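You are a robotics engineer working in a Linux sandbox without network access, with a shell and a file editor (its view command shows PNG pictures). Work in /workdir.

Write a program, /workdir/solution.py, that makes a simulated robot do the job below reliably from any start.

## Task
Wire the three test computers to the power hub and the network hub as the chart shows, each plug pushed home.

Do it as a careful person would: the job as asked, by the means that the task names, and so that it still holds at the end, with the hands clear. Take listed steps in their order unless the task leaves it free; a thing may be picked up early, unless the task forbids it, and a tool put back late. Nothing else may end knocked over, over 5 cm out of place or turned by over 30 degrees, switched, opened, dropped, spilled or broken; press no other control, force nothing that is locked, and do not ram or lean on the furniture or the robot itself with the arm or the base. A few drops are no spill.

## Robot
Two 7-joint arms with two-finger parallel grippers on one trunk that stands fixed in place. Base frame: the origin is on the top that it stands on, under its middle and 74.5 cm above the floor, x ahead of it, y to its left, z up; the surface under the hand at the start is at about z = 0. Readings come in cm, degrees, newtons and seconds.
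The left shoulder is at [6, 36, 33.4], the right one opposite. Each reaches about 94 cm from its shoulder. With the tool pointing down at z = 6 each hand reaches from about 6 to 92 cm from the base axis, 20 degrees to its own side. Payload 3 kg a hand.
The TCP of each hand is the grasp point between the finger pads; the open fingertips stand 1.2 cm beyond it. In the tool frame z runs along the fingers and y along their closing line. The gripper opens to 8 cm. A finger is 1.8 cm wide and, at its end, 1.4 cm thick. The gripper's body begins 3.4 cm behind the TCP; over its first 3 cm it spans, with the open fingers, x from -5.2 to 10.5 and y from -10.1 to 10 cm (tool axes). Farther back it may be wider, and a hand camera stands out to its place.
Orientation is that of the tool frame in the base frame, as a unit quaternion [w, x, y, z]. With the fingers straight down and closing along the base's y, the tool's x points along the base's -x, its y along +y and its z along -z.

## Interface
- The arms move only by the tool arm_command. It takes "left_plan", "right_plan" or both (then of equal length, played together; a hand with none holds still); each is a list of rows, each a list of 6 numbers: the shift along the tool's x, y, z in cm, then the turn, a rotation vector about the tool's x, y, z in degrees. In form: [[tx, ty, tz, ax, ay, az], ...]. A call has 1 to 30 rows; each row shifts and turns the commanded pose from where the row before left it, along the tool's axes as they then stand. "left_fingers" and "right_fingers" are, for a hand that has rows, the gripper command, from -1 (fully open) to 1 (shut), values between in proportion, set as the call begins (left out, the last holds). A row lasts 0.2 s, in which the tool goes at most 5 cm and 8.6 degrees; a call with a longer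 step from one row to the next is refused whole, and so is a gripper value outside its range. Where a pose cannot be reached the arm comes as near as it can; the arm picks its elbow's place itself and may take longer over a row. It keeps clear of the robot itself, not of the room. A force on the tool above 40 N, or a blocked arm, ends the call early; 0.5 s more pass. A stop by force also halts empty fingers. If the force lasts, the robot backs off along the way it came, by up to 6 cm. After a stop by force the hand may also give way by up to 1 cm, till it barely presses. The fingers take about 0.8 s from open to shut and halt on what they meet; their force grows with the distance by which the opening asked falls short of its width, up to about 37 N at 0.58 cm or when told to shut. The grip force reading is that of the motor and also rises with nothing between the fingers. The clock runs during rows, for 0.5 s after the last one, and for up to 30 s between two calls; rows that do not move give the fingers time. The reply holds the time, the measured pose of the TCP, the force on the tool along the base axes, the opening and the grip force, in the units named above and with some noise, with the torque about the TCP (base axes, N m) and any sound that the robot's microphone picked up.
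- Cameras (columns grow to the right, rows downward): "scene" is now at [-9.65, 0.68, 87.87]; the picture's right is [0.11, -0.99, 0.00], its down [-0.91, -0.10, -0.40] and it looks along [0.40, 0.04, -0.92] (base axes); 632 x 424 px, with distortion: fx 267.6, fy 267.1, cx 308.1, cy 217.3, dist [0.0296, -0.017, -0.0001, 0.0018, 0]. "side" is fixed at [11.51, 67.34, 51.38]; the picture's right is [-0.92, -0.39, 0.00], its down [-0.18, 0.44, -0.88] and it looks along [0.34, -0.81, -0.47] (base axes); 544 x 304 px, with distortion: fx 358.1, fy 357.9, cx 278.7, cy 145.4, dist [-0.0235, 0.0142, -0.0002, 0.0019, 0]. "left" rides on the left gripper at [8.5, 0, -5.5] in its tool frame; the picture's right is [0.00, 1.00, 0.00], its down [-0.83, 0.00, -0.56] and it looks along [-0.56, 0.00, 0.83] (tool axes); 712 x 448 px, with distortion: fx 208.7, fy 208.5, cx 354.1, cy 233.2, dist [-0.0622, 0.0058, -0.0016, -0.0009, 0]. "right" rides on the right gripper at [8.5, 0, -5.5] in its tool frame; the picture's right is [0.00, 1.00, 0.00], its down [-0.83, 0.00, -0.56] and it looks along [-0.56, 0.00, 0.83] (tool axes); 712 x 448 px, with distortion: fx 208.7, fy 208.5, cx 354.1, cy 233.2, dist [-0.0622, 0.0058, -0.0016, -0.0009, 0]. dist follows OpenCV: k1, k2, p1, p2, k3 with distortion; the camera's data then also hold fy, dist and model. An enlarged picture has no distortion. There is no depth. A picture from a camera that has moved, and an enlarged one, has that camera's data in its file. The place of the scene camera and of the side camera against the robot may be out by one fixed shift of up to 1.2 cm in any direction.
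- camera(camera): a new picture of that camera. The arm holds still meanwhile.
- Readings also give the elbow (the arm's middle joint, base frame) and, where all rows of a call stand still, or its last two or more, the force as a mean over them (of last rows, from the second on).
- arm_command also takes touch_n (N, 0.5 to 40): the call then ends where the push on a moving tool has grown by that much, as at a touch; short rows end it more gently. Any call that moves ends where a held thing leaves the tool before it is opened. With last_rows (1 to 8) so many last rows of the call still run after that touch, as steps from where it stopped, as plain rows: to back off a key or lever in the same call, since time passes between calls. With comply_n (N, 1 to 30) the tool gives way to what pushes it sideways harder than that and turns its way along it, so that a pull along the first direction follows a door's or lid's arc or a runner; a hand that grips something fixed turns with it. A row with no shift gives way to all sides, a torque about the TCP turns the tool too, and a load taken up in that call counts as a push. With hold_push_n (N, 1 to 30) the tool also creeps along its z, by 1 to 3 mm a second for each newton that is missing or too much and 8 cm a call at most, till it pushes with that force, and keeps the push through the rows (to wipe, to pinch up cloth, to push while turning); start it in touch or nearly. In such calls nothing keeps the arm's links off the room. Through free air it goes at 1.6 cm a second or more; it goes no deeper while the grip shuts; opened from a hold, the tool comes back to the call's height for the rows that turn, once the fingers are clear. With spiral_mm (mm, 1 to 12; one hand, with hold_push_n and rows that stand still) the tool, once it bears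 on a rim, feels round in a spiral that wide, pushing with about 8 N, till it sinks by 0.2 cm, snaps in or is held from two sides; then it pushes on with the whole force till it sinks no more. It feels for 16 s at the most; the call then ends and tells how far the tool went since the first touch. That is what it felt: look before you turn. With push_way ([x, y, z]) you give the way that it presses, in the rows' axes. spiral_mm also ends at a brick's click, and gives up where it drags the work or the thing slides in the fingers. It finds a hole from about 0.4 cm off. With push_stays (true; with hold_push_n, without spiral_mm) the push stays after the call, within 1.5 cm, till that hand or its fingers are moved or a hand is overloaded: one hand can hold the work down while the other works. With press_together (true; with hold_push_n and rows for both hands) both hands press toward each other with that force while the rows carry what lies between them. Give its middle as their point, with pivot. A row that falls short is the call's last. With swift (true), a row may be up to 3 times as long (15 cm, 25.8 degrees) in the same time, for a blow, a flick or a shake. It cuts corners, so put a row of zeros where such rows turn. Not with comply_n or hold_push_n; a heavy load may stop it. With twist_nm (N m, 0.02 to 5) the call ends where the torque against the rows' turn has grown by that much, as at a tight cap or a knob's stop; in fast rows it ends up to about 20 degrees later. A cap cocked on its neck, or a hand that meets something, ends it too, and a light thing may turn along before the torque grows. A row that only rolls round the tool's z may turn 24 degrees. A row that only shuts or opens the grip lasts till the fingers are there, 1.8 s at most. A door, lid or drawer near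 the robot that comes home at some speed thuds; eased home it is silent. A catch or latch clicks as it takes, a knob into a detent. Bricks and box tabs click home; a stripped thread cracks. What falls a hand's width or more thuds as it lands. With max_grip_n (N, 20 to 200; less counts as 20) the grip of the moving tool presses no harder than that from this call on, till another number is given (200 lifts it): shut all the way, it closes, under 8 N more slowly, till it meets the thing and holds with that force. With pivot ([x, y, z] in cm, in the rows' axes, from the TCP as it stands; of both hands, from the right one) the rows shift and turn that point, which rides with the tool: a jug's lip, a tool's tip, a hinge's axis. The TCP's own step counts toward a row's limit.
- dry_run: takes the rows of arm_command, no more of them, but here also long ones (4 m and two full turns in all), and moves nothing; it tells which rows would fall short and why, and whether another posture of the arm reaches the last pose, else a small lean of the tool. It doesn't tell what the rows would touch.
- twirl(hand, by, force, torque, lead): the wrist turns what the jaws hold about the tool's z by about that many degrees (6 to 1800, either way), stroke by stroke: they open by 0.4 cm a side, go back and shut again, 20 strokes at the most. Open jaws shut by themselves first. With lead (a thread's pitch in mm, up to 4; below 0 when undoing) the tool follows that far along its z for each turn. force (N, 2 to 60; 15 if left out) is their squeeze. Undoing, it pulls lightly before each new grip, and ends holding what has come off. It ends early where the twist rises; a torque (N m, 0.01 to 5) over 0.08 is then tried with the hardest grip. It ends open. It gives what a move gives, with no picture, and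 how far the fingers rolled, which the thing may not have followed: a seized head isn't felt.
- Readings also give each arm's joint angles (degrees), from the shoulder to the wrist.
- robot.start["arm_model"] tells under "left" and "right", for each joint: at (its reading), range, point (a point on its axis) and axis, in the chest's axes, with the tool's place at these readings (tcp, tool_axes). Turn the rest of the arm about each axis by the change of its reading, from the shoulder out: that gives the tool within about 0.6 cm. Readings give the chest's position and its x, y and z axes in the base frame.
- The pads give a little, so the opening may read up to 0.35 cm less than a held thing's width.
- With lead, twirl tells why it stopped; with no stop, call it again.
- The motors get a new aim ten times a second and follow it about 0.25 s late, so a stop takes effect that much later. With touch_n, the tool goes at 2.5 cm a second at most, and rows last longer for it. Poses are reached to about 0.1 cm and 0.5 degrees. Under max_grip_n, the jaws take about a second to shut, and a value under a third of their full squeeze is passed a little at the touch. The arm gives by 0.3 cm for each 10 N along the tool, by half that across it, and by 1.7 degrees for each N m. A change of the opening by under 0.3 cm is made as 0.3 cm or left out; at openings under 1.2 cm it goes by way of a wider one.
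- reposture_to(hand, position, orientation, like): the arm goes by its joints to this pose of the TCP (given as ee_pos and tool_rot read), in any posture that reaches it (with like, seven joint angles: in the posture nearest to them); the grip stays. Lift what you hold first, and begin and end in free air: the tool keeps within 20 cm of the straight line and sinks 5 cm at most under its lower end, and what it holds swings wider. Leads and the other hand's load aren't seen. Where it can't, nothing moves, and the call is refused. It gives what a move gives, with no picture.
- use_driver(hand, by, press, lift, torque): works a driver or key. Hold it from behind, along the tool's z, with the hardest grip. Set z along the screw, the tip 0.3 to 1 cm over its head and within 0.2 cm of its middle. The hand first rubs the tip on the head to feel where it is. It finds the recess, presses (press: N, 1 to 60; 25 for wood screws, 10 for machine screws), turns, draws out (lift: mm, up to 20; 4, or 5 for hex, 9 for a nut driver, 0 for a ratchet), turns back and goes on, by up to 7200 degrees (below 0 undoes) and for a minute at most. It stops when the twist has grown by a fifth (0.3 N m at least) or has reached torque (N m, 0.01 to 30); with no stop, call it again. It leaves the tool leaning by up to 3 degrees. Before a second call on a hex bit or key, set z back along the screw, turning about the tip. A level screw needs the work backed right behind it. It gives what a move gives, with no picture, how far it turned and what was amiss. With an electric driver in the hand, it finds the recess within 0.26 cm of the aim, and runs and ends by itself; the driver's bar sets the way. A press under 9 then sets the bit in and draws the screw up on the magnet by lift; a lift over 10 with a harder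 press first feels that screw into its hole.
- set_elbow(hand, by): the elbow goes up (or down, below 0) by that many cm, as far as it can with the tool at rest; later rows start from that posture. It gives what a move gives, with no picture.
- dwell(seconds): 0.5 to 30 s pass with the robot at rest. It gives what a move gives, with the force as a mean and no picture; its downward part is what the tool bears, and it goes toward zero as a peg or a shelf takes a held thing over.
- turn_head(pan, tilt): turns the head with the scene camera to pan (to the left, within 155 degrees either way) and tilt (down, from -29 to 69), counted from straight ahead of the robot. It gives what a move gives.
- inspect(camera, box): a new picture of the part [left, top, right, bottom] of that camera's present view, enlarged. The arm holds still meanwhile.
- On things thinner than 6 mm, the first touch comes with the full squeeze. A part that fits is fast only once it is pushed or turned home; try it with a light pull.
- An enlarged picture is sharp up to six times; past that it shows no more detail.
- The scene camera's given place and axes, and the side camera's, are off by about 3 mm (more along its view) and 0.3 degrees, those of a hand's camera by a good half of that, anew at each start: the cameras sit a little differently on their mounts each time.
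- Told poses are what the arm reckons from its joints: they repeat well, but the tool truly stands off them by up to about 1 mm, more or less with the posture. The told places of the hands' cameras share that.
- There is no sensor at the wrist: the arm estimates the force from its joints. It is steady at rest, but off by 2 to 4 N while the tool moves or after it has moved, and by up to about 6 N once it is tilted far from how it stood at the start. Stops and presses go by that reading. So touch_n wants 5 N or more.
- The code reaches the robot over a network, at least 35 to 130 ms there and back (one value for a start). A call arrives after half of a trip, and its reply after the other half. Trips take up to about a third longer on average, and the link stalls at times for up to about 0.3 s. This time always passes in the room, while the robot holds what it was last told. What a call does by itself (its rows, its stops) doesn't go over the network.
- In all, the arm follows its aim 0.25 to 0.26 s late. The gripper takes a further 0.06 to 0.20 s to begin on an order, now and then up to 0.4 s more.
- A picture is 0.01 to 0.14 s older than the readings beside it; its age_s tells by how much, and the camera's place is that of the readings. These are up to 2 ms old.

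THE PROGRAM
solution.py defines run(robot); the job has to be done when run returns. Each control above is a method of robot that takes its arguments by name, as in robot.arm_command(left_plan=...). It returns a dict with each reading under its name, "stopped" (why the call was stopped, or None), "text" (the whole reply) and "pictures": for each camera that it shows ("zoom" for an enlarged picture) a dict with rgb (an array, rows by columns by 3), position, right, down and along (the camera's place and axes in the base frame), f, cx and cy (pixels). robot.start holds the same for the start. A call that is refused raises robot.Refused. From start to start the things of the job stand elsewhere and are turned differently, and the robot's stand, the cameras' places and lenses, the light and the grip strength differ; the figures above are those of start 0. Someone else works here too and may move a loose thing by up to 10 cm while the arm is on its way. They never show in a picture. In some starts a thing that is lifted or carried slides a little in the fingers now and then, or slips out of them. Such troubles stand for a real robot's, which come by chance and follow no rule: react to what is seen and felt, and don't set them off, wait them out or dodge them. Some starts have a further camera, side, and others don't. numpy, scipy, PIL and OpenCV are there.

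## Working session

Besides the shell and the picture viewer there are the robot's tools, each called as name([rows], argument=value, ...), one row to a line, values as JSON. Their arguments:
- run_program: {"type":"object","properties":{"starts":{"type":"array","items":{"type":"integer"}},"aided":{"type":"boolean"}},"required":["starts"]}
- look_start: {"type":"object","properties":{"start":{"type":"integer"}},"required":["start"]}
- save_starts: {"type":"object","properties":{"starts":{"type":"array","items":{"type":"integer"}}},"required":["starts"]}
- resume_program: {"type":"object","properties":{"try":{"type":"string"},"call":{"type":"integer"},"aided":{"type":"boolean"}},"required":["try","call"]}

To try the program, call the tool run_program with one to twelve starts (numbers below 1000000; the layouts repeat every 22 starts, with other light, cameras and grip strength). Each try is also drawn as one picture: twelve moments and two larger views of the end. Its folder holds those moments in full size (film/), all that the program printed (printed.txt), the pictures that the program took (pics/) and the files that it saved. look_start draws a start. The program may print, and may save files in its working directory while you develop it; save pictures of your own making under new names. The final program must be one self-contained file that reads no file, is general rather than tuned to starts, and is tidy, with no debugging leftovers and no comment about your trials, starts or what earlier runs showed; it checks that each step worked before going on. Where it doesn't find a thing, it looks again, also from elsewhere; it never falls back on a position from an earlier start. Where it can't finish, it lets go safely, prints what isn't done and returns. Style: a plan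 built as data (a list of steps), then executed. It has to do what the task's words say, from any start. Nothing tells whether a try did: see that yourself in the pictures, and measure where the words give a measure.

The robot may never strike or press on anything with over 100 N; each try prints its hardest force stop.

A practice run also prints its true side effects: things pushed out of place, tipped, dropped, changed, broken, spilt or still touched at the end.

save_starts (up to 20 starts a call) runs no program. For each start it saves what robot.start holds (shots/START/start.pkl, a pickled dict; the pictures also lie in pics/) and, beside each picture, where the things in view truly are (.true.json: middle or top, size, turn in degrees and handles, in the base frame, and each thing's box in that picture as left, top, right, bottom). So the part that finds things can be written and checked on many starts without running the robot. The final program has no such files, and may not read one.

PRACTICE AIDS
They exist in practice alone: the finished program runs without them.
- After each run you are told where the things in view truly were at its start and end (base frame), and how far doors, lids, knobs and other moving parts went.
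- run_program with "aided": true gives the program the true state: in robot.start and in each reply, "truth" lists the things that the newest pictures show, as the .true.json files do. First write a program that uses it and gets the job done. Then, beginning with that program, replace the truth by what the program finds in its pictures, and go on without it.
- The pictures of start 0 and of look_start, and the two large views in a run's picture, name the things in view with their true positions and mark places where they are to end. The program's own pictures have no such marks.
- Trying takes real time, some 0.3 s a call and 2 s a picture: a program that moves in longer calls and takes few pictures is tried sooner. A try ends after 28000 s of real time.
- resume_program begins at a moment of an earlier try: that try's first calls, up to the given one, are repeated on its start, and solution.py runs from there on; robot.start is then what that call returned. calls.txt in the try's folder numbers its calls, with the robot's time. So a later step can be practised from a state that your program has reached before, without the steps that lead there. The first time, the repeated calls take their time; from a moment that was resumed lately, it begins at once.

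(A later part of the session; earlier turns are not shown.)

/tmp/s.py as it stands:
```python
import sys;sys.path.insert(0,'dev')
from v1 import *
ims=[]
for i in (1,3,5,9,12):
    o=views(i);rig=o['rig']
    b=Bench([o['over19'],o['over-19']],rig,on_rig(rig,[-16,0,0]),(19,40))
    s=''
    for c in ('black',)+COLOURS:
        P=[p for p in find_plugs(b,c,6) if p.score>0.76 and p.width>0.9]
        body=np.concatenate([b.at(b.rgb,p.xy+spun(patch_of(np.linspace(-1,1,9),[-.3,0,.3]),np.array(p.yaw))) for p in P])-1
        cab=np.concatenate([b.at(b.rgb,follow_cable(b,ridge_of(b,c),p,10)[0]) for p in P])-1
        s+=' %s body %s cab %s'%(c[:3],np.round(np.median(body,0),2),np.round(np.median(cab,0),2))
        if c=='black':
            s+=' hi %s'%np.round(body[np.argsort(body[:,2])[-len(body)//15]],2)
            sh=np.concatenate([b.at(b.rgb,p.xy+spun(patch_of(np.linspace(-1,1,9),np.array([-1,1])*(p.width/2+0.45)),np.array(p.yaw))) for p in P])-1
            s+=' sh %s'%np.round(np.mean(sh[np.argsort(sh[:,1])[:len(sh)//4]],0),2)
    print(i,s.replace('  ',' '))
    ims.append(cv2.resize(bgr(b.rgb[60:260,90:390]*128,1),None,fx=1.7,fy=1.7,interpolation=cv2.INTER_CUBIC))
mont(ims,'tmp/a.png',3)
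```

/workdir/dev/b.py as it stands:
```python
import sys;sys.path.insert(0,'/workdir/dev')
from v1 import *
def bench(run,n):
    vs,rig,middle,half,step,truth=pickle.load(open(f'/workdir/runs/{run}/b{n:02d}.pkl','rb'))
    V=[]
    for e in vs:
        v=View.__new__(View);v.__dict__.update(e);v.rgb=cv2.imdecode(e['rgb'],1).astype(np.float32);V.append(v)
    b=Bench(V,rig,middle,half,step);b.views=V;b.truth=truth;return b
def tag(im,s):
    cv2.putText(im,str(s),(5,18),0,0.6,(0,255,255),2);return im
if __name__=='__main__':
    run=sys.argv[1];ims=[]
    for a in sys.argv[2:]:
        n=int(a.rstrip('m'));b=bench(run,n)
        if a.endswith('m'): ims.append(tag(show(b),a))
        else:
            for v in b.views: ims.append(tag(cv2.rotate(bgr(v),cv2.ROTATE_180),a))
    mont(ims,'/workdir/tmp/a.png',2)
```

run_program(starts=[35])

```text
start 35: the program ran to its end; ended at 774 s after 459 calls; force stops 0; side effects: none; picture: runs/026_start35/film.png
truly, at the start (base frame, cm): power lead middle [25.9, 8.6, 0.3]; flat power plug middle [33.6, 15.2, 0.5], turned -63.0 degrees; round power plug middle [35.7, 11.1, 0.6], turned -63.0 degrees; power lead middle [28.0, -1.1, 0.3]; flat power plug middle [36.4, 4.4, 0.5], turned -70.0 degrees; round power plug middle [38.0, 0.1, 0.6], turned -70.0 degrees; power lead middle [28.2, -8.6, 0.3]; flat power plug middle [37.6, -5.0, 0.5], turned -82.0 degrees; round power plug middle [38.2, -9.5, 0.6], turned -82.0 degrees; red patch lead middle [30.4, -27.2, 0.3]; red patch plug middle [39.8, -23.0, 0.6], turned -79.0 degrees; red patch plug middle [40.7, -27.5, 0.6], turned -79.0 degrees; yellow patch lead middle [23.4, -37.4, 0.3]; yellow patch plug middle [33.4, -34.9, 0.6], turned -89.0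 degrees; yellow patch plug middle [33.5, -39.5, 0.6], turned -89.0 degrees; blue patch lead middle [28.7, -19.1, 0.3]
truly, at the end (base frame, cm): power lead middle [34.8, 3.6, 2.6]; flat power plug middle [44.2, 9.6, 4.2], turned -90.0 degrees; round power plug middle [44.2, -2.2, 4.2], turned -90.0 degrees; power lead middle [35.4, -2.0, 2.3]; flat power plug middle [44.1, 6.2, 4.2], turned -90.0 degrees; round power plug middle [44.2, -10.2, 4.2], turned -90.0 degrees; power lead middle [36.2, -7.2, 2.7]; flat power plug middle [44.2, 2.8, 4.2], turned -90.0 degrees; round power plug middle [44.2, -18.1, 4.2], turned -92.0 degrees; red patch lead middle [36.0, -16.1, 2.7]; red patch plug middle [44.4, -5.8, 4.2], turned -90.0 degrees; red patch plug middle [44.4, -26.8, 4.2], turned -90.0 degrees; yellow patch lead middle [35.3, -21.9, 2.7]; yellow patch plug middle [44.4, -13.8, 4.2], turned -90.0 degrees; yellow patch plug middle [44.4, -30.2, 4.3], turned -90.0 degrees; blue patch lead middle [35.0, -27.8, 2.3]
All six leads are in as the chart shows.
```

```bash
cd /workdir; python dev/s.py 026; grep "connect\|plan_wiring" runs/026_start35/log.txt | cut -c1-250; python dev/q.py 026_start35 0 24
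```

```text
== 026_start35 All six leads are in as the chart shows.
  regrip 9 [0.22 -0.85 4.] [0.18 -0.19 0.23]
  #89 put_down P([26.2 -26.4 1.4] y-40 p4 r0) 4.00 -> | <blue patch [36.6 -20.1] y31 s0.82 w1.70> G([31.7 -22.7 1.4] y21 p4 r0 o2.0 b5.3 c6.7) in[1.4 -2.] leave NETWORK 3 left
  #106 put_down P([24.8 -21.5 1.4] y-20 p4 r0) 4.00 -> | <blue patch [30.8 -26.6] y-31 s1.00 w1.40> G([25.6 -22.2 1.4] y-67 p4 r-0 o2.0 b6.8 c5.2) leave NETWORK 3 left
  regrip 23 [0.22 -0.99 4.] [0.06 -0.25 -1.09]
  regrip 27 [0.35 -0.86 12.] [0.31 -0.13 -0.97]
  #188 pick_up -> False () 5.85 2.48 | <black round [38.1 0.] y21 s0.88 w1.14> G([37.7 -0.1 1.5] y21 p12 r0 o2.0 b0.0 direct c0.7) in[0.3 -0.8] leave yellow 5 V right
  heard#226 pop [36.49 1.58 1.89]
  regrip 38 [1.05 -0.98 12.] [0.36 -0.16 -0.97]
  seat 39 POWER 3 False
  #256 press_home POWER 3 -> None
  #256 connect POWER 1-red 5 V -> False t=444 cpu=66
  regrip 54 [0.22 -0.96 4.] [0.1 -0.09 2.87]
  regrip 80 [0.47 -0.95 -22.] [0.19 -0.18 2.7]
   {'in': 13, 'sweep': 4, 'roll': 3, 'spiral': 0} True t=756 cpu=104
  #48 plan_wiring -> ((blue NET-NETWORK 3 [ 35.09 -17.  ]) (POWER 3-blue 5 V [37.91 -7.35]) (POWER 2-yellow 5 V [37.29  2.16]) (POWER 1-red 5 V [34.78 13.04]) (red NET-NETWORK 1 [ 36.15 -25.22]) (yellow NET-NETWORK 2 [ 33.15 -37.4 ]))
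  #130 connect blue NET-NETWORK 3 -> True t=232 cpu=39 
  #175 connect POWER 3-blue 5 V -> True t=306 cpu=50 
  #238 connect POWER 2-yellow 5 V -> True t=412 cpu=65 
  #256 connect POWER 1-red 5 V -> False t=444 cpu=66 
  #269 plan_wiring -> ((POWER 3-blue 5 V None) (POWER 1-red 5 V [34.79 13.19]) (red NET-NETWORK 1 [ 33.36 -27.63]) (yellow NET-NETWORK 2 [ 33.13 -37.32]))
  #294 connect POWER 3-blue 5 V -> True t=497 cpu=74 
  #339 connect POWER 1-red 5 V -> True t=573 cpu=83 
  #397 connect red NET-NETWORK 1 -> True t=671 cpu=94 
  #445 connect yellow NET-NETWORK 2 -> True t=756 cpu=104 
  #456 plan_wiring -> ()
21/workdir/dev/q.py:14: SyntaxWarning: invalid escape sequence '\w'
  m=re.search('push_in (.*) -> (\w)',l)
```

View /workdir/tmp/a.png

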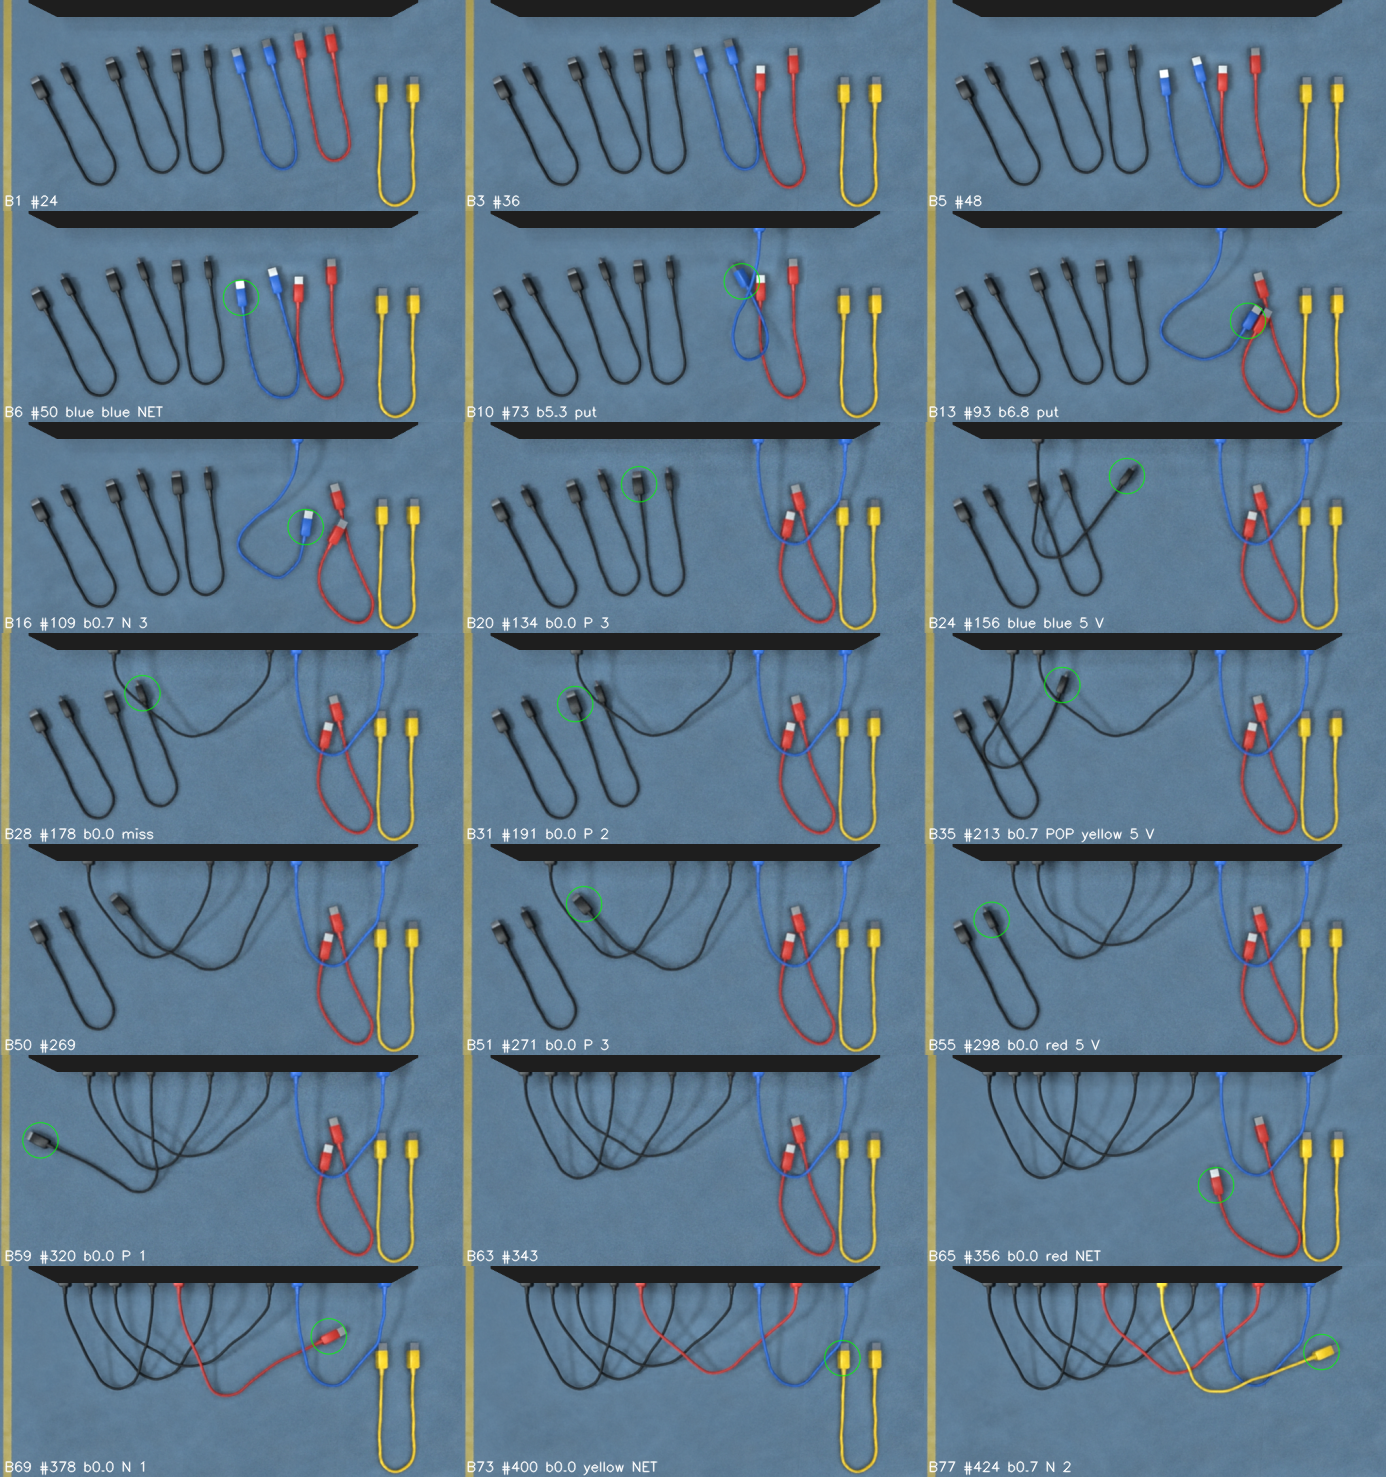

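```bash
cd /workdir; sed -i "s/re.search('push_in/re.search(r'push_in/" dev/q.py; grep -n "#5[0-9] \|#17[89]\|#18[0-9]\|#21[0-9]\|#22[0-9]" runs/026_start35/log.txt | cut -c1-230; sed -n 215,228p runs/026_start35/calls.txt; cat dev/z.py | head -30
```

```text
24:  #50 loose_leads B06 blue -> ((<blue patch [ 36.1 -19.5] y15 s1.00 w1.46> <blue patch [ 34.1 -14.5] y7 s1.00 w1.48>))
25:  #50 loose_ends -> (E(<blue patch [ 36.1 -19.5] y15 s1.00 w1.46> NETWORK 3 t0.0 ()) E(<blue patch [ 34.1 -14.5] y7 s1.00 w1.48> blue NET t4.8 ()))
26:  #50 choose_grasp B06 L -> G([ 31.  -20.9   1.4] y16 p4 r0 o2.0 b5.3 c6.7) in[-0.1  0.3]
27:  #50 choose_grasp B06 R -> G([ 35.8 -19.6   1.4] y15 p4 r0 o2.0 b0.0 direct c6.5)
28:  #50 choose_grasp B06 L -> G([ 33.9 -14.5   1.4] y7 p4 r0 o2.3 b0.0 direct c0.0)
29:  #52 look_closely -> (B07 <blue patch [ 34.2 -14.4] y8 s1.00 w1.50>)
30:  #52 choose_grasp B07 L -> G([ 34.  -14.4   1.4] y8 p4 r0 o2.3 b0.0 direct c0.0)
31:  #52 chosen <blue patch [ 34.2 -14.4] y8 s1.00 w1.50> G([ 34.  -14.4   1.4] y8 p4 r0 o2.3 b0.0 direct c0.0) blue NET left
32:  #54 still_there B08 -> True
33:  #57 pick_up -> True (1.37) 0.07
96:  #178 loose_leads B28 black -> ((<black round [38.   0.1] y22 s0.92 w1.03> <black flat [36.5  4.4] y20 s0.90 w1.47>) (<black round [35.8 11.2] y29 s0.94 w1.07> <black flat [33.8 15.2] y29 s0.89 w1.46>))
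97:  #178 loose_ends -> (E(<black round [38.   0.1] y22 s0.92 w1.03> yellow 5 V t0.0 ()) E(<black flat [36.5  4.4] y20 s0.90 w1.47> POWER 2 t0.6 ()))
98:  #178 choose_grasp B28 R -> G([37.8  0.   1.4] y30 p4 r0 o2.2 b0.0 direct c0.4) in[ 0.4 -0.8] leave
99:  #178 choose_grasp B28 L -> G([37.8  0.   1.4] y30 p4 r0 o2.2 b0.0 direct c0.4) in[ 0.4 -0.8] leave
100:  #180 look_closely -> (B29 <black round [38.1  0. ] y21 s0.88 w1.14>)
101:  #180 choose_grasp B29 R -> G([37.7 -0.1  1.5] y21 p12 r0 o2.0 b0.0 direct c0.7) in[ 0.3 -0.8] leave
102:  #180 chosen <black round [38.1  0. ] y21 s0.88 w1.14> G([37.7 -0.1  1.5] y21 p12 r0 o2.0 b0.0 direct c0.7) in[ 0.3 -0.8] leave yellow 5 V right
103:  #182 still_there B30 -> True
104:      stop#187 touch [37.83 -0.01  2.48]
105:  #188 pick_up -> False () 5.85
118:  #210 push_in POWER 2 -> True
119:  #213 loose_leads B35 black -> ((<black flat [33.7 15.2] y28 s0.88 w1.51> <black round [35.7 11.1] y29 s0.79 w1.02>) (<black round [39.5  0.6] y-18 s0.79 w0.91> <black flat [45.1  7.8] y-0 s1.00 w0.00 @POWER 2>))
120:  #213 loose_ends -> (E(<black round [39.5  0.6] y-18 s0.79 w0.91> yellow 5 V t0.0 ()))
121:  #213 choose_grasp B35 R -> G([34.3  2.4  1.4] y-24 p4 r-0 o2.0 b5.3 c4.9)
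122:  #213 choose_grasp B35 L -> G([38.5  0.7  1.5] y6 p12 r0 o2.5 b0.7 direct c2.6) in[ 0.1 -1.2]
123:  #217 look_closely -> (B36 <black round [39.3  0.6] y-20 s0.81 w1.10>)
124:  #217 choose_grasp B36 L -> G([38.2  0.9  1.5] y4 p12 r0 o2.6 b0.7 direct c2.9) in[ 0.1 -1.2] leave
125:  #217 chosen <black round [39.3  0.6] y-20 s0.81 w1.10> G([38.2  0.9  1.5] y4 p12 r0 o2.6 b0.7 direct c2.9) in[ 0.1 -1.2] leave yellow 5 V left
126:  #219 still_there B37 -> True
127:  #225 pick_up -> True (1.07) 0.05
128:      stop#226 touch [36.49  1.58  1.89]
129:      heard#226 pop [36.49  1.58  1.89]
215 375.5 s reposture_to
216 378.7 s arm_command
217 378.8 s inspect
218 381.6 s arm_command
219 381.7 s inspect
220 383.2 s arm_command
221 385.8 s arm_command
222 387.2 s arm_command
223 388.9 s arm_command
224 390.5 s arm_command
225 392.3 s arm_command
226 394.2 s arm_command
227 395.5 s arm_command
228 397.9 s arm_command
import sys,re;sys.path.insert(0,'/workdir/dev')
from b import *
# crops of raw views round the middle of close benches: z.py run half n n n
run=sys.argv[1];half=float(sys.argv[2]);ims=[]
for a in sys.argv[3:]:
    n,*xy=a.split(':');b=bench(run,int(n));v=b.views[0]
    p=np.array([*map(float,xy),0.5]) if xy else b.places(*(np.array(b.seen.shape)[:,None]/2))[0]
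    c=v.project(p);r=half*v.pixels_per_cm(p)
    M=np.array([[-160/r,0,160+c[0]*160/r],[0,-160/r,160+c[1]*160/r]])
    ims.append(tag(cv2.warpAffine(bgr(v),M,(320,320),flags=cv2.INTER_CUBIC),a))
mont(ims,'/workdir/tmp/a.png',4)
```

```bash
cd /workdir; python dev/b.py 026_start35 29 30 36 37
```

```text
(no output)
```

View /workdir/tmp/a.png

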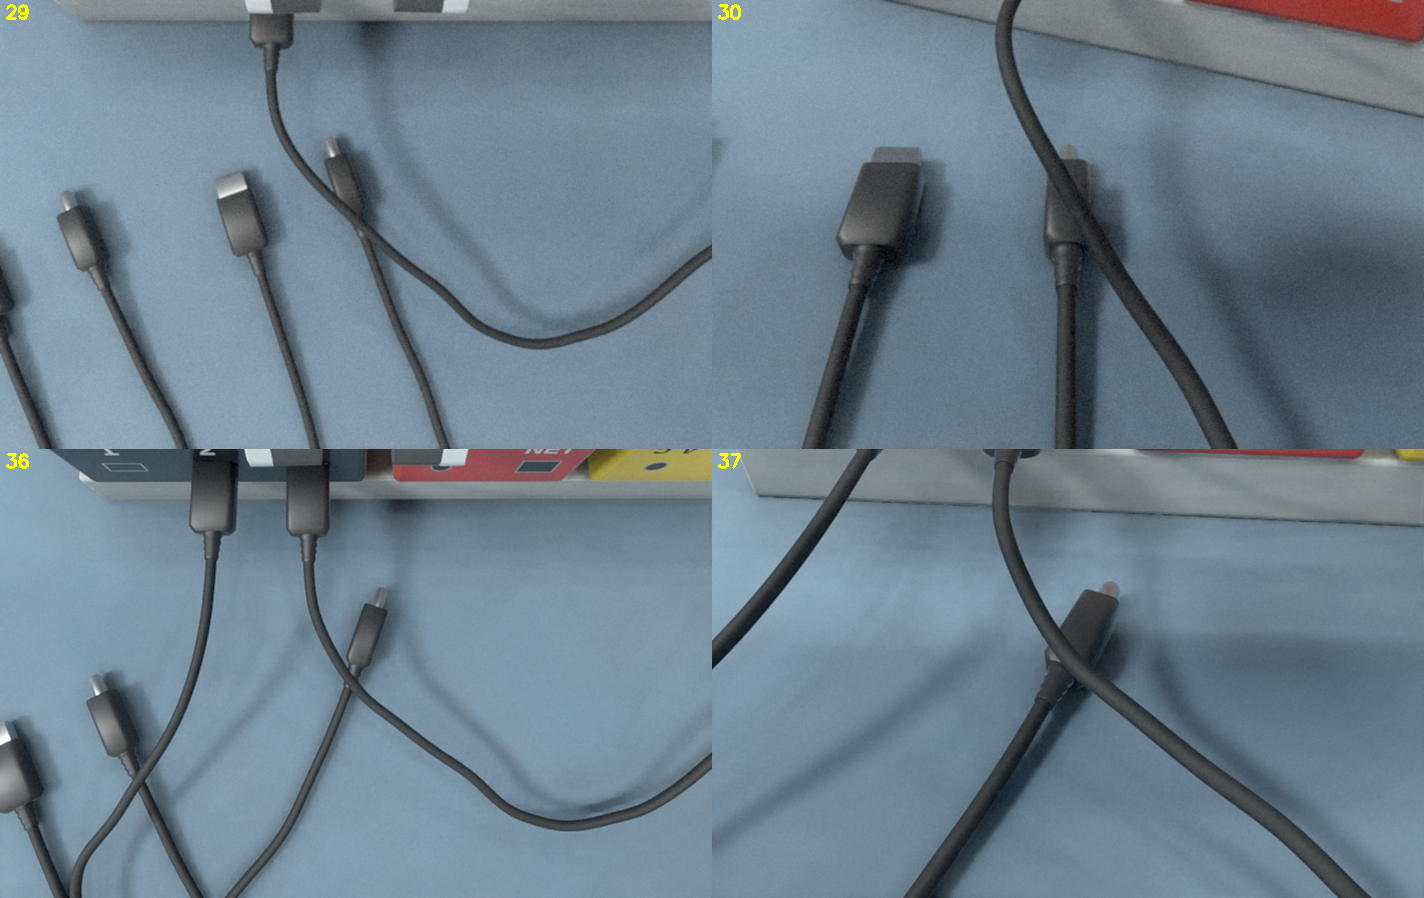

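```bash
cd /workdir; wc -l dev/parts/*.py; cat dev/parts/50_grasp.py
```

```text
   200 dev/parts/10_geom.py
    25 dev/parts/20_fingers.py
    81 dev/parts/30_rig.py
   104 dev/parts/35_chart.py
   335 dev/parts/40_leads.py
    67 dev/parts/45_arm.py
   330 dev/parts/50_grasp.py
    83 dev/parts/55_grip.py
   122 dev/parts/70_hand.py
   619 dev/parts/80_job.py
  1966 total


# ------------------------------------------------------------------ where the hand fits

FINGER, TRAVEL_Z, SWEEP_LIFT, LOOK_GAP = 1.45, 7.4, 1.22, 1.6
HEAD_POST = np.array([-10.0, 0.0])
ROBOT_FEET = ((0.0, 0.0, 6.5), (4.0, 36.0, 12.0), (4.0, -36.0, 12.0))
NEAREST, ROOMY = 6.8, 9.0
HAND_UNDERSIDE = np.concatenate([block([-2.15, 0.0, 2.15], np.linspace(-10.3, 10.3, 21), [-3.4]),
                                 block([-2.15, 2.15], np.linspace(-10.3, 10.3, 11), [-5.5]),
                                 block([-5.4, -4.1, -2.9], [-1.9, 0.0, 1.9], [-4.4, -6.0]),
                                 block([7.5, 9.6], [-1.7, 0.0, 1.7], [-5.1]), block([11.0], [-1.7, 1.7], [-7.0])])
FINGER_OUTLINE = np.concatenate([block([-0.9, 0.9], [0.0, FINGER], [1.2, 0.3, -0.5, -1.0]),
                                 block([-1.05, 1.05], [2.7], [-2.1])])


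class Room:
    """What a hand has to keep clear of, and where its arm can go next, or after it has passed through some poses."""

    def __init__(self, hand, seated, via=()):
        self.rig, self.arm, self.seats = hand.rig, hand.arm, [socket.y for socket in seated]
        self.joints, self.pose = hand.joints, hand.aim
        if via:
            self.joints, self.pose = self.arm.follow(self.joints, [self.pose, *via])[-1], via[-1]

    def top(self, points):
        """The height to keep above: over the rig, its rail, the plugs in it, what stands beside the work, and the robot."""
        x, y, _ = np.moveaxis(in_rig(self.rig, points), -1, 0)
        top = np.where(np.abs(y) > 45, np.inf, np.where(np.abs(y) > 36, 3.6, 0.0))
        for foot_x, foot_y, radius in ROBOT_FEET:
            top[np.hypot(points[:, 0] - foot_x, points[:, 1] - foot_y) < radius] = np.inf
        top = np.maximum(top, 2.4 * ((x > -1.0) & (np.abs(y) < RIG_HALF + 3)))
        for seat in self.seats:
            top = np.maximum(top, 5.0 * (np.abs(y - seat) < np.interp(x, [-7.0, -6.0, -3.0], [0.0, 0.7, 1.1])))
        return np.maximum(top, (BOX_TOP + 0.25) * ((x > -0.35) & (np.abs(y) < RIG_HALF + 0.4)))

    def clears(self, pose, opening):
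        axes, finger = pose.axes, FINGER_OUTLINE + [0, opening / 2, 0]
        points = pose.place + np.concatenate([HAND_UNDERSIDE, finger, finger * [1, -1, 1]]) @ axes.T
        return bool((points[:, 2] > self.top(points)).all() and points[:len(HAND_UNDERSIDE), 2].min() > 1.5
                    and abs(in_rig(self.rig, pose.place - FLANGE * axes[:, 2])[1]) < 39)

    def admits(self, pose, opening):
        return self.arm.may_reach(pose) and self.clears(pose, opening)

    def passes(self, *poses):
        """Whether the arm can go through poses clear of its joints' stops, the head's post and the side wall."""
        course = self.arm.follow(self.joints, [self.pose, *poses])
        elbows = np.array([self.arm.frames(joints)[2][3] for joints in course[::2]])
        return (self.arm.within_range(course) and in_rig(self.rig, elbows)[:, 1].min() > -37.5
                and np.linalg.norm(elbows[:, :2] - HEAD_POST, axis=1).min() > 17)


class Clutter:
    """All that lies round some plugs of a lead and their cables: rigid is the other plugs, soft is the cables."""

    def __init__(self, bench, *plugs):
        self.bench, self.own, others = bench, bench.maps[plugs[0].colour], bench.others(plugs[0].colour)
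        same = self.own
        for plug in plugs:
            forward = heading(plug.yaw)[:2]
            width = max(plug.width, SHAPES[plug.kind].width) + 0.45
            width += 0.9 * abs((plug.xy - bench.eye[:2]) @ heading(plug.yaw + 90)[:2]) / bench.eye[2]
            same = same * (1 - np.maximum(bench.stroke(plug.xy + np.outer([-1.1, 1.7], forward), width),
                                          bench.stroke(np.concatenate([[plug.xy], plug.cable[:40]]), 0.9)))
            others = others * (1 - bench.stroke(plug.xy + np.outer([1.5, 2.1], forward), width))
        self.rigid = np.zeros_like(same)
        for other in bench.plugs:
            if other.score > 0.55 and other.width > 0.8 and all(np.linalg.norm(other.xy - plug.xy) > 0.9 for plug in plugs):
                self.rigid = np.maximum(self.rigid, self.outline(other))
        self.soft = (smoothstep(np.maximum(same, others), 0.35, 0.7) * (1 - self.rigid)).astype(np.float32)

    def outline(self, plug):
        shape = SHAPES[plug.kind]
        front, half = BODY / 2 + shape.tip, shape.width / 2
        corners = np.array([[front, half], [front, -half], [-1.3, -half], [-1.9, 0.0], [-1.3, half]])
        corners = np.round(self.bench.pixels(plug.xy + spun(corners, np.array(plug.yaw)))).astype(np.int32)
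        return cv2.fillPoly(np.zeros(self.bench.seen.shape, np.float32), [corners], 1.0)

    def area(self, image, xy, yaw, xs, ys):
        """How many square cm of a map lie in a pair of strips, one on each side of a heading."""
        across = np.linspace(*ys, max(int((ys[1] - ys[0]) / 0.15), 2))
        grid = patch_of(np.linspace(*xs, int((xs[1] - xs[0]) / 0.2)), np.concatenate([across, -across]))
        share = self.bench.at(image, np.asarray(xy)[..., None, :] + spun(grid, np.array(yaw))).mean(-1)
        return 2 * (xs[1] - xs[0]) * (ys[1] - ys[0]) * share

    def hindrance(self, xy, yaw, opening):
        """How much is in the way of fingers that come down either side of a point."""
        inner, outer = opening / 2, opening / 2 + FINGER
        strips = ((self.rigid, 25.0, (0.0, outer + 0.15)), (self.rigid, 1.0, (outer, outer + 0.6)),
                  (self.soft, 1.8, (0.0, inner)), (self.soft, 0.7, (inner, outer + 0.1)))
        return sum(weight * self.area(image, xy, yaw, (-1.15, 1.0), ys) for image, weight, ys in strips)


# ------------------------------------------------------------------ taking a plug

Hold = namedtuple("Hold", "behind xy yaw width most_skew most_lift")
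Grasp = namedtuple("Grasp", "cost hold yaw pitch roll opening backward direct entry leave", defaults=[False, None, None])
BODY_GRIPS, PITCHES, ROLLS = (0.0, 0.7), (4, 12, 20, -4, -10, -16, -22, -30), (0, 5, 10)


def roll_lift(roll, opening):
    """How much higher rolled fingers take a plug, since the lower one has to stay off the bench."""
    return (opening / 2 + FINGER - 0.7) * abs(np.sin(np.radians(roll)))


def finger_pose(xy, yaw, pitch, roll=0.0, opening=0.0):
    """The pose with the fingertips just off the bench and their pads either side of a point."""
    lean = np.radians(pitch)
    above = 1.2 * np.cos(lean) + 0.87 * abs(np.sin(lean)) - 0.43 + roll_lift(roll, opening)
    axis = at_height(xy, 0.55 + 0.7 * abs(np.sin(np.radians(roll))))
    return Pose(axis + turn(yaw, 0.0, roll) @ [-0.15 - 0.95 * np.tan(lean), 0.0, above], yaw, pitch, roll)


def grasp_pose(grasp):
    return finger_pose(grasp.hold.xy, grasp.yaw, grasp.pitch, grasp.roll, grasp.opening)


def planned_grip(kind, pitch, behind, lift=0.0):
    """A grip is where a plug's middle is ahead of the TCP and above it, and the hand's pitch against the plug."""
    ahead, _, above = [behind, 0.0, SHAPES[kind].height / 2 - lift] - finger_pose(np.zeros(2), 0.0, pitch).place
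    return np.array([ahead, above, pitch])


def pushing_pose(rig, socket, grip, depth, tilt=0.0):
    """The pose that puts the tip of a held plug so deep into a socket."""
    to_tip = [grip[0] + BODY / 2 + SHAPES[socket.kind].tip, 0.0, grip[1]]
    return Pose(on_rig(rig, [depth, socket.y, 0.0]) - turn(rig[3], tilt) @ to_tip, rig[3], grip[2] + tilt)


def retreat(rig, pose):
    """The way up from the work to where the hand may turn and travel freely."""
    return pose.at(TRAVEL_Z + 2), Pose(at_height(pose.place + 2 * heading(rig[3]), 20.0), pose.yaw, -10.0)


def within(courses, points):
    """How far the innermost of some points lies within the loop of a hung cable; negative if all lie outside."""
    return max(cv2.pointPolygonTest(np.float32(course), (float(x), float(y)), True) for course in courses for x, y in points)


def holds_on(plug, kind):
    """The places at which the fingers can take a plug: its body, its relief and the cable behind it."""
    forward, width = heading(plug.yaw)[:2], max(plug.width, SHAPES[kind].width)
    most_skew, most_lift = {"patch": (30.0, 0.45), "flat": (24.0, 0.33), "round": (24.0, 0.2)}[kind]
    holds = [Hold(behind, plug.xy - behind * forward, plug.yaw, width, most_skew, most_lift) for behind in BODY_GRIPS]
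    holds.append(Hold(TAIL + 0.2, plug.xy - (TAIL + 0.2) * forward, plug.yaw, 0.7, 30.0, 0.17))
    return holds + [Hold(TAIL + 0.5 * k, plug.cable[k], yaw_of(plug.cable[k - 2] - plug.cable[k + 2]), CABLE, 36.0, 0.0)
                    for k in (2, 4, 6, 9, 12, *range(14, 35, 2)) if k < len(plug.cable) - 2]


def choose_entry(clutter, room, xy, pose, opening):
    """Where shut fingers come down beside the cables that cross a point, to sweep them aside; None if none do."""
    if clutter.area(clutter.soft, xy, pose.yaw, (-1.4, 1.2), (0.0, opening / 2 + 0.6)) < 0.04:
        return None
    offsets = patch_of(*[np.arange(-4.5, 4.6, 0.3)] * 2)
    shifts = spun(offsets, np.array(pose.yaw))
    costs = (4 * clutter.area(clutter.soft, xy + shifts, pose.yaw, (-1.25, 1.1), (0.0, FINGER + 0.15))
             + 0.15 * np.linalg.norm(offsets, axis=1) + 0.15 * np.maximum(-offsets[:, 0], 0))
    entries = (pose.moved([*shift, SWEEP_LIFT]) for shift in shifts[np.argsort(costs)])
    return next((entry for entry in entries if room.admits(entry, 0.0)), None)


def choose_leave(clutter, room, plug, pose, opening):
    """The low pose to which a plug is drawn back, out from under cables, before it is lifted; None if it lies open."""
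    if clutter.area(clutter.soft, plug.xy, plug.yaw, (-1.4, 3.0), (0.0, 1.6)) < 0.04:
        return None
    leave = pose.moved(0.5 * UP - 3.0 * heading(plug.yaw))
    return leave if room.admits(leave, opening) else None


def ways_to_take(clutter, room, holds, failures):
    """All grasps on some holds, each with the trouble that it promises in itself."""
    for hold in holds:
        thin = hold.behind > TAIL
        trouble = 2.5 * sum(np.linalg.norm(hold.xy - failure) < 0.9 for failure in failures)
        trouble += 8 * thin * (1 - clutter.bench.at(clutter.own, hold.xy + patch_of(*[[-0.1, 0, 0.1]] * 2)).max())
        for skew, half_turns in itertools.product(np.linspace(-1, 1, 7) * hold.most_skew, (-2, -1, 0, 1, 2)):
            yaw, backward = hold.yaw + skew + 180 * half_turns, half_turns % 2 == 1
            pitches = [pitch for pitch in PITCHES if room.arm.may_reach(finger_pose(hold.xy, yaw, pitch))]
            for narrow, play in enumerate((1.6, 0.9) if thin else (0.85, 0.55)) if pitches else ():
                opening = hold.width / np.cos(np.radians(skew)) + 1.8 * abs(np.tan(np.radians(skew))) + play
                cost = (trouble + (skew / 24) ** 2 + 0.6 * narrow + 1.5 * backward
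                        + (1 + 2 * thin) * clutter.hindrance(hold.xy, yaw, opening))
                for pitch, roll in itertools.product(pitches, ROLLS):
                    if roll_lift(roll, opening) <= hold.most_lift:
                        yield Grasp(float(cost + 3 * roll_lift(roll, opening)), hold, yaw, pitch,
                                    -roll * np.sign(wrap(yaw - room.rig[3])), opening, backward)


def first_workable(clutter, room, grasps, leave_from, onward):
    """The cheapest grasp that hand and arm can carry out, with how it is entered and left.

    leave_from(pose, opening) gives the low pose to go to first, if any; onward(grasp) lists the poses after the lift.
    """
    barred = set()
    for grasp in sorted(grasps, key=lambda grasp: grasp.cost):
        pose, sort = grasp_pose(grasp), (grasp.hold.behind // 3, grasp.yaw // 15, grasp.pitch, grasp.direct)
        if sort not in barred and room.clears(pose, grasp.opening):
            entry, leave = choose_entry(clutter, room, grasp.hold.xy, pose, grasp.opening), leave_from(pose, grasp.opening)
            path = [pose.at(TRAVEL_Z + 1), entry or pose, pose, leave or pose, (leave or pose).at(TRAVEL_Z), *onward(grasp)]
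            if room.clears(leave or pose, grasp.opening) and room.passes(*path, *retreat(room.rig, path[-1])):
                return grasp._replace(entry=entry, leave=leave)
            barred.add(sort)
    return None


def choose_grasp(bench, room, plug, socket, failures, droop):
    """The best way to take a plug: by its body, ready for its socket, or else anywhere that lets it be moved.

    droop is how far its nose is expected to point down.
    """
    clutter, shape, grasps = Clutter(bench, plug), SHAPES[socket.kind], []
    grips = {(behind, pitch): planned_grip(socket.kind, pitch + droop, behind)
             for behind, pitch in itertools.product(BODY_GRIPS, PITCHES)}
    ready = {key for key, grip in grips.items() if room.admits(pushing_pose(room.rig, socket, grip, shape.tip), shape.width)}
    for grasp in ways_to_take(clutter, room, [hold for hold in holds_on(plug, socket.kind) if hold.behind < 11], failures):
        behind = grasp.hold.behind
        direct = (behind, grasp.pitch) in ready and not grasp.backward
        cost = grasp.cost + 0.02 * abs(grasp.pitch + droop - 4) + (0.6 * behind if direct else 3.5 + 0.25 * behind)
        grasps.append(grasp._replace(cost=cost, direct=direct))

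    def onward(grasp):
        if not grasp.direct:
            return []
        before, home = (pushing_pose(room.rig, socket, grips[grasp.hold.behind, grasp.pitch], depth)
                        for depth in (-LOOK_GAP, 1.5))
        return [before.at(TRAVEL_Z), before, home]

    return first_workable(clutter, room, grasps, functools.partial(choose_leave, clutter, room, plug), onward)


def choose_drag(bench, room, plug, costs, motion, failures):
    """The best way to take the cable behind a plug and move it along the bench.

    costs(hold) tells how ill a hold suits, and motion(pose) where the hand is to go from a pose.
    """
    clutter = Clutter(bench, plug)
    holds = [hold for hold in holds_on(plug, plug.kind) if hold.behind > TAIL + 1 and costs(hold) < 4]
    grasps = [grasp._replace(cost=grasp.cost + 0.02 * abs(grasp.pitch - 4) + costs(grasp.hold))
              for grasp in ways_to_take(clutter, room, holds, failures)]
    return first_workable(clutter, room, [grasp for grasp in grasps if grasp.cost < 6],
                          lambda pose, _: motion(pose).moved(0.2 * UP), lambda _: [])


def choose_draw(bench, room, plug, shift, failures):
    """How to take a lead, best at its fold, and draw it along."""
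    return choose_drag(bench, room, plug, lambda hold: min(0.5 * abs(hold.behind - TAIL - CABLE_LENGTH / 2), 1.5),
                       lambda pose: pose.moved(shift), failures)


def way_back(bench, lead):
    """The shift that takes a lead well clear of the rig, or None where it lies far enough or would only run into others."""
    depth = min(depth_of(bench.rig, plug.xy) for plug in lead)
    if depth > NEAREST:
        return None
    clutter, inward, options = Clutter(bench, *lead), 0.6 * across_of(bench.rig, middle_of(lead)), []
    for angle in np.arange(-45.0, 46.0, 7.5):
        shift = (depth - ROOMY) / np.cos(np.radians(angle)) * heading(bench.rig[3] + angle)
        met = sum(clutter.area(3 * clutter.rigid + clutter.soft, plug.xy + np.outer([0.3, 0.65, 1.0], shift[:2]),
                               plug.yaw, (-2.3, 2.5), (0.0, 1.8)).max() for plug in lead)
        options.append((met + 0.012 * abs(angle - inward), shift))
    cost, shift = min(options, key=lambda option: option[0])
    return shift if cost < 1.2 or depth < 3.0 else None


def choose_fetch(bench, room, plug, failures):
    """How to take the cable of a plug that can't be made out and pull it into the open, without straining its other end."""
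    shift = 7.0 * unit(unit(at_height(plug.cable[16] - plug.xy, 0.0)) - heading(bench.rig[3]))

    def costs(hold):
        strain = np.linalg.norm(hold.xy + shift[:2] - plug.partner.tail) + hold.behind - CABLE_LENGTH + 2
        return 0.2 * abs(hold.behind - 8) + 2 * max(strain, 0.0)

    return choose_drag(bench, room, plug, costs, lambda pose: pose.moved(shift), failures)


def choose_swing(bench, room, plug, courses, side, failures):
    """How to take a lead behind some hung cables and swing one plug out from under them, to a side."""
    clutter, fold, options = Clutter(bench, plug), plug.cable[32], []
    front = plug.xy + np.outer([0.0, 2.6, -2.3, -5.0], heading(plug.yaw)[:2])

    def swung(points, angle, back):
        return fold + spun(points - fold, np.array(angle)) - back * heading(bench.rig[3])[:2]

    def motion(pose):
        place = swung(pose.place[None, :2], *best)[0]
        return pose._replace(place=at_height(place, pose.place[2]), yaw=pose.yaw + best[0])

    for angle, back in itertools.product(side * np.arange(0.0, 61.0, 6.0), (0.0, 2.0, 4.0, 6.0, 8.0)):
        moved, yaw = swung(front, angle, back), plug.yaw + angle
        options.append((0.02 * abs(angle) + 0.15 * back + 0.7 * max(within(courses, moved) + 3.0, 0.0)
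                        + 0.5 * max(9 - depth_of(bench.rig, moved[0]), 0.0)
                        + clutter.area(2 * clutter.rigid + 0.5 * clutter.soft, moved[0], yaw, (-2.5, 3.0), (0.0, 3.0)),
                        angle, back))
    best = min(options)[1:]
    return choose_drag(bench, room, plug, lambda hold: 0.15 * hold.behind + max(within(courses, [hold.xy]) + 2.5, 0.0),
                       motion, failures)


def choose_rest(bench, room, plug, grasp, side, pitches, over, failures):
    """The pose at which to let go so that a plug lies free, turned toward the rig, on that side of its other end.

    The stiff cable should be drawn out on the way, since it rises in an arch when it is pushed together. The hand
    should stay within the loops of the hung cables that lie over it, or it drags them along.
    """
    rig, clutter, held, behind = bench.rig, Clutter(bench, plug), room.pose, grasp.hold.behind
    facing = held.yaw + 180 * grasp.backward
    over = [course for course in over if within([course], [held.place[:2]]) > -1.5]
    spots = patch_of(np.arange(-20.0, -6.9, 1.0), np.arange(-30.0, 29.1, 1.0))
    xy = rig[:2] + spots @ turn(rig[3])[:2, :2].T
    gap, options = side * (spots[:, 1] - across_of(rig, plug.partner.xy)), []
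    for outward in (0.0, 20.0, 40.0, side * wrap(facing - rig[3])):
        yaw = rig[3] + side * outward
        holds = xy - behind * heading(yaw)[:2]
        span, shift = np.linalg.norm(holds - plug.partner.tail, axis=1), holds - held.place[:2]
        pushed = (10 * (heading(yaw) - heading(facing))[:2] - shift) @ heading(facing)[:2]
        costs = (2.5 * clutter.area(clutter.rigid, xy, yaw, (-2.5, 3.5), (0.0, 3.6))
                 + 0.6 * clutter.area(clutter.soft, xy, yaw, (-2.0, 3.0), (0.0, 2.8))
                 + clutter.area(clutter.rigid + 0.3 * clutter.soft, xy, yaw, (-2.0 - max(behind, 3), -2.0), (0.0, 2.2))
                 + 0.15 * np.linalg.norm(shift, axis=1) + 0.35 * np.maximum(pushed, 0)
                 + np.interp(spots[:, 0], [-20, -10, -7], [1.2, 0.0, 2.0])
                 + 0.02 * np.abs(outward - np.clip(2.5 * (gap - 4), 0, 35)) + 0.03 * max(abs(outward) - 45, 0)
                 + 0.5 * np.maximum(4 - gap, 0) + 0.1 * np.maximum(16 - span, 0) + 2 * np.maximum(span + behind - 26, 0)
                 + sum(3.0 * (np.linalg.norm(xy - place, axis=1) < 2.5) for place in failures)
                 + sum(np.array([max(1 - within([course], [hold]), 0.0) for hold in holds]) for course in over))
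        options += [(cost + 0.5 * rank, hold, held.yaw + wrap(yaw - facing), pitch)
                    for cost, hold in zip(costs, holds) for rank, pitch in enumerate(pitches)]
    rests = (finger_pose(*option[1:]) for option in sorted(options, key=lambda option: option[0]))
    rests = itertools.islice((rest for rest in rests if room.admits(rest, 2.5)), 150)
    return next((rest for rest in rests if room.passes(rest.at(4.0), rest, *retreat(rig, rest))), None)
```

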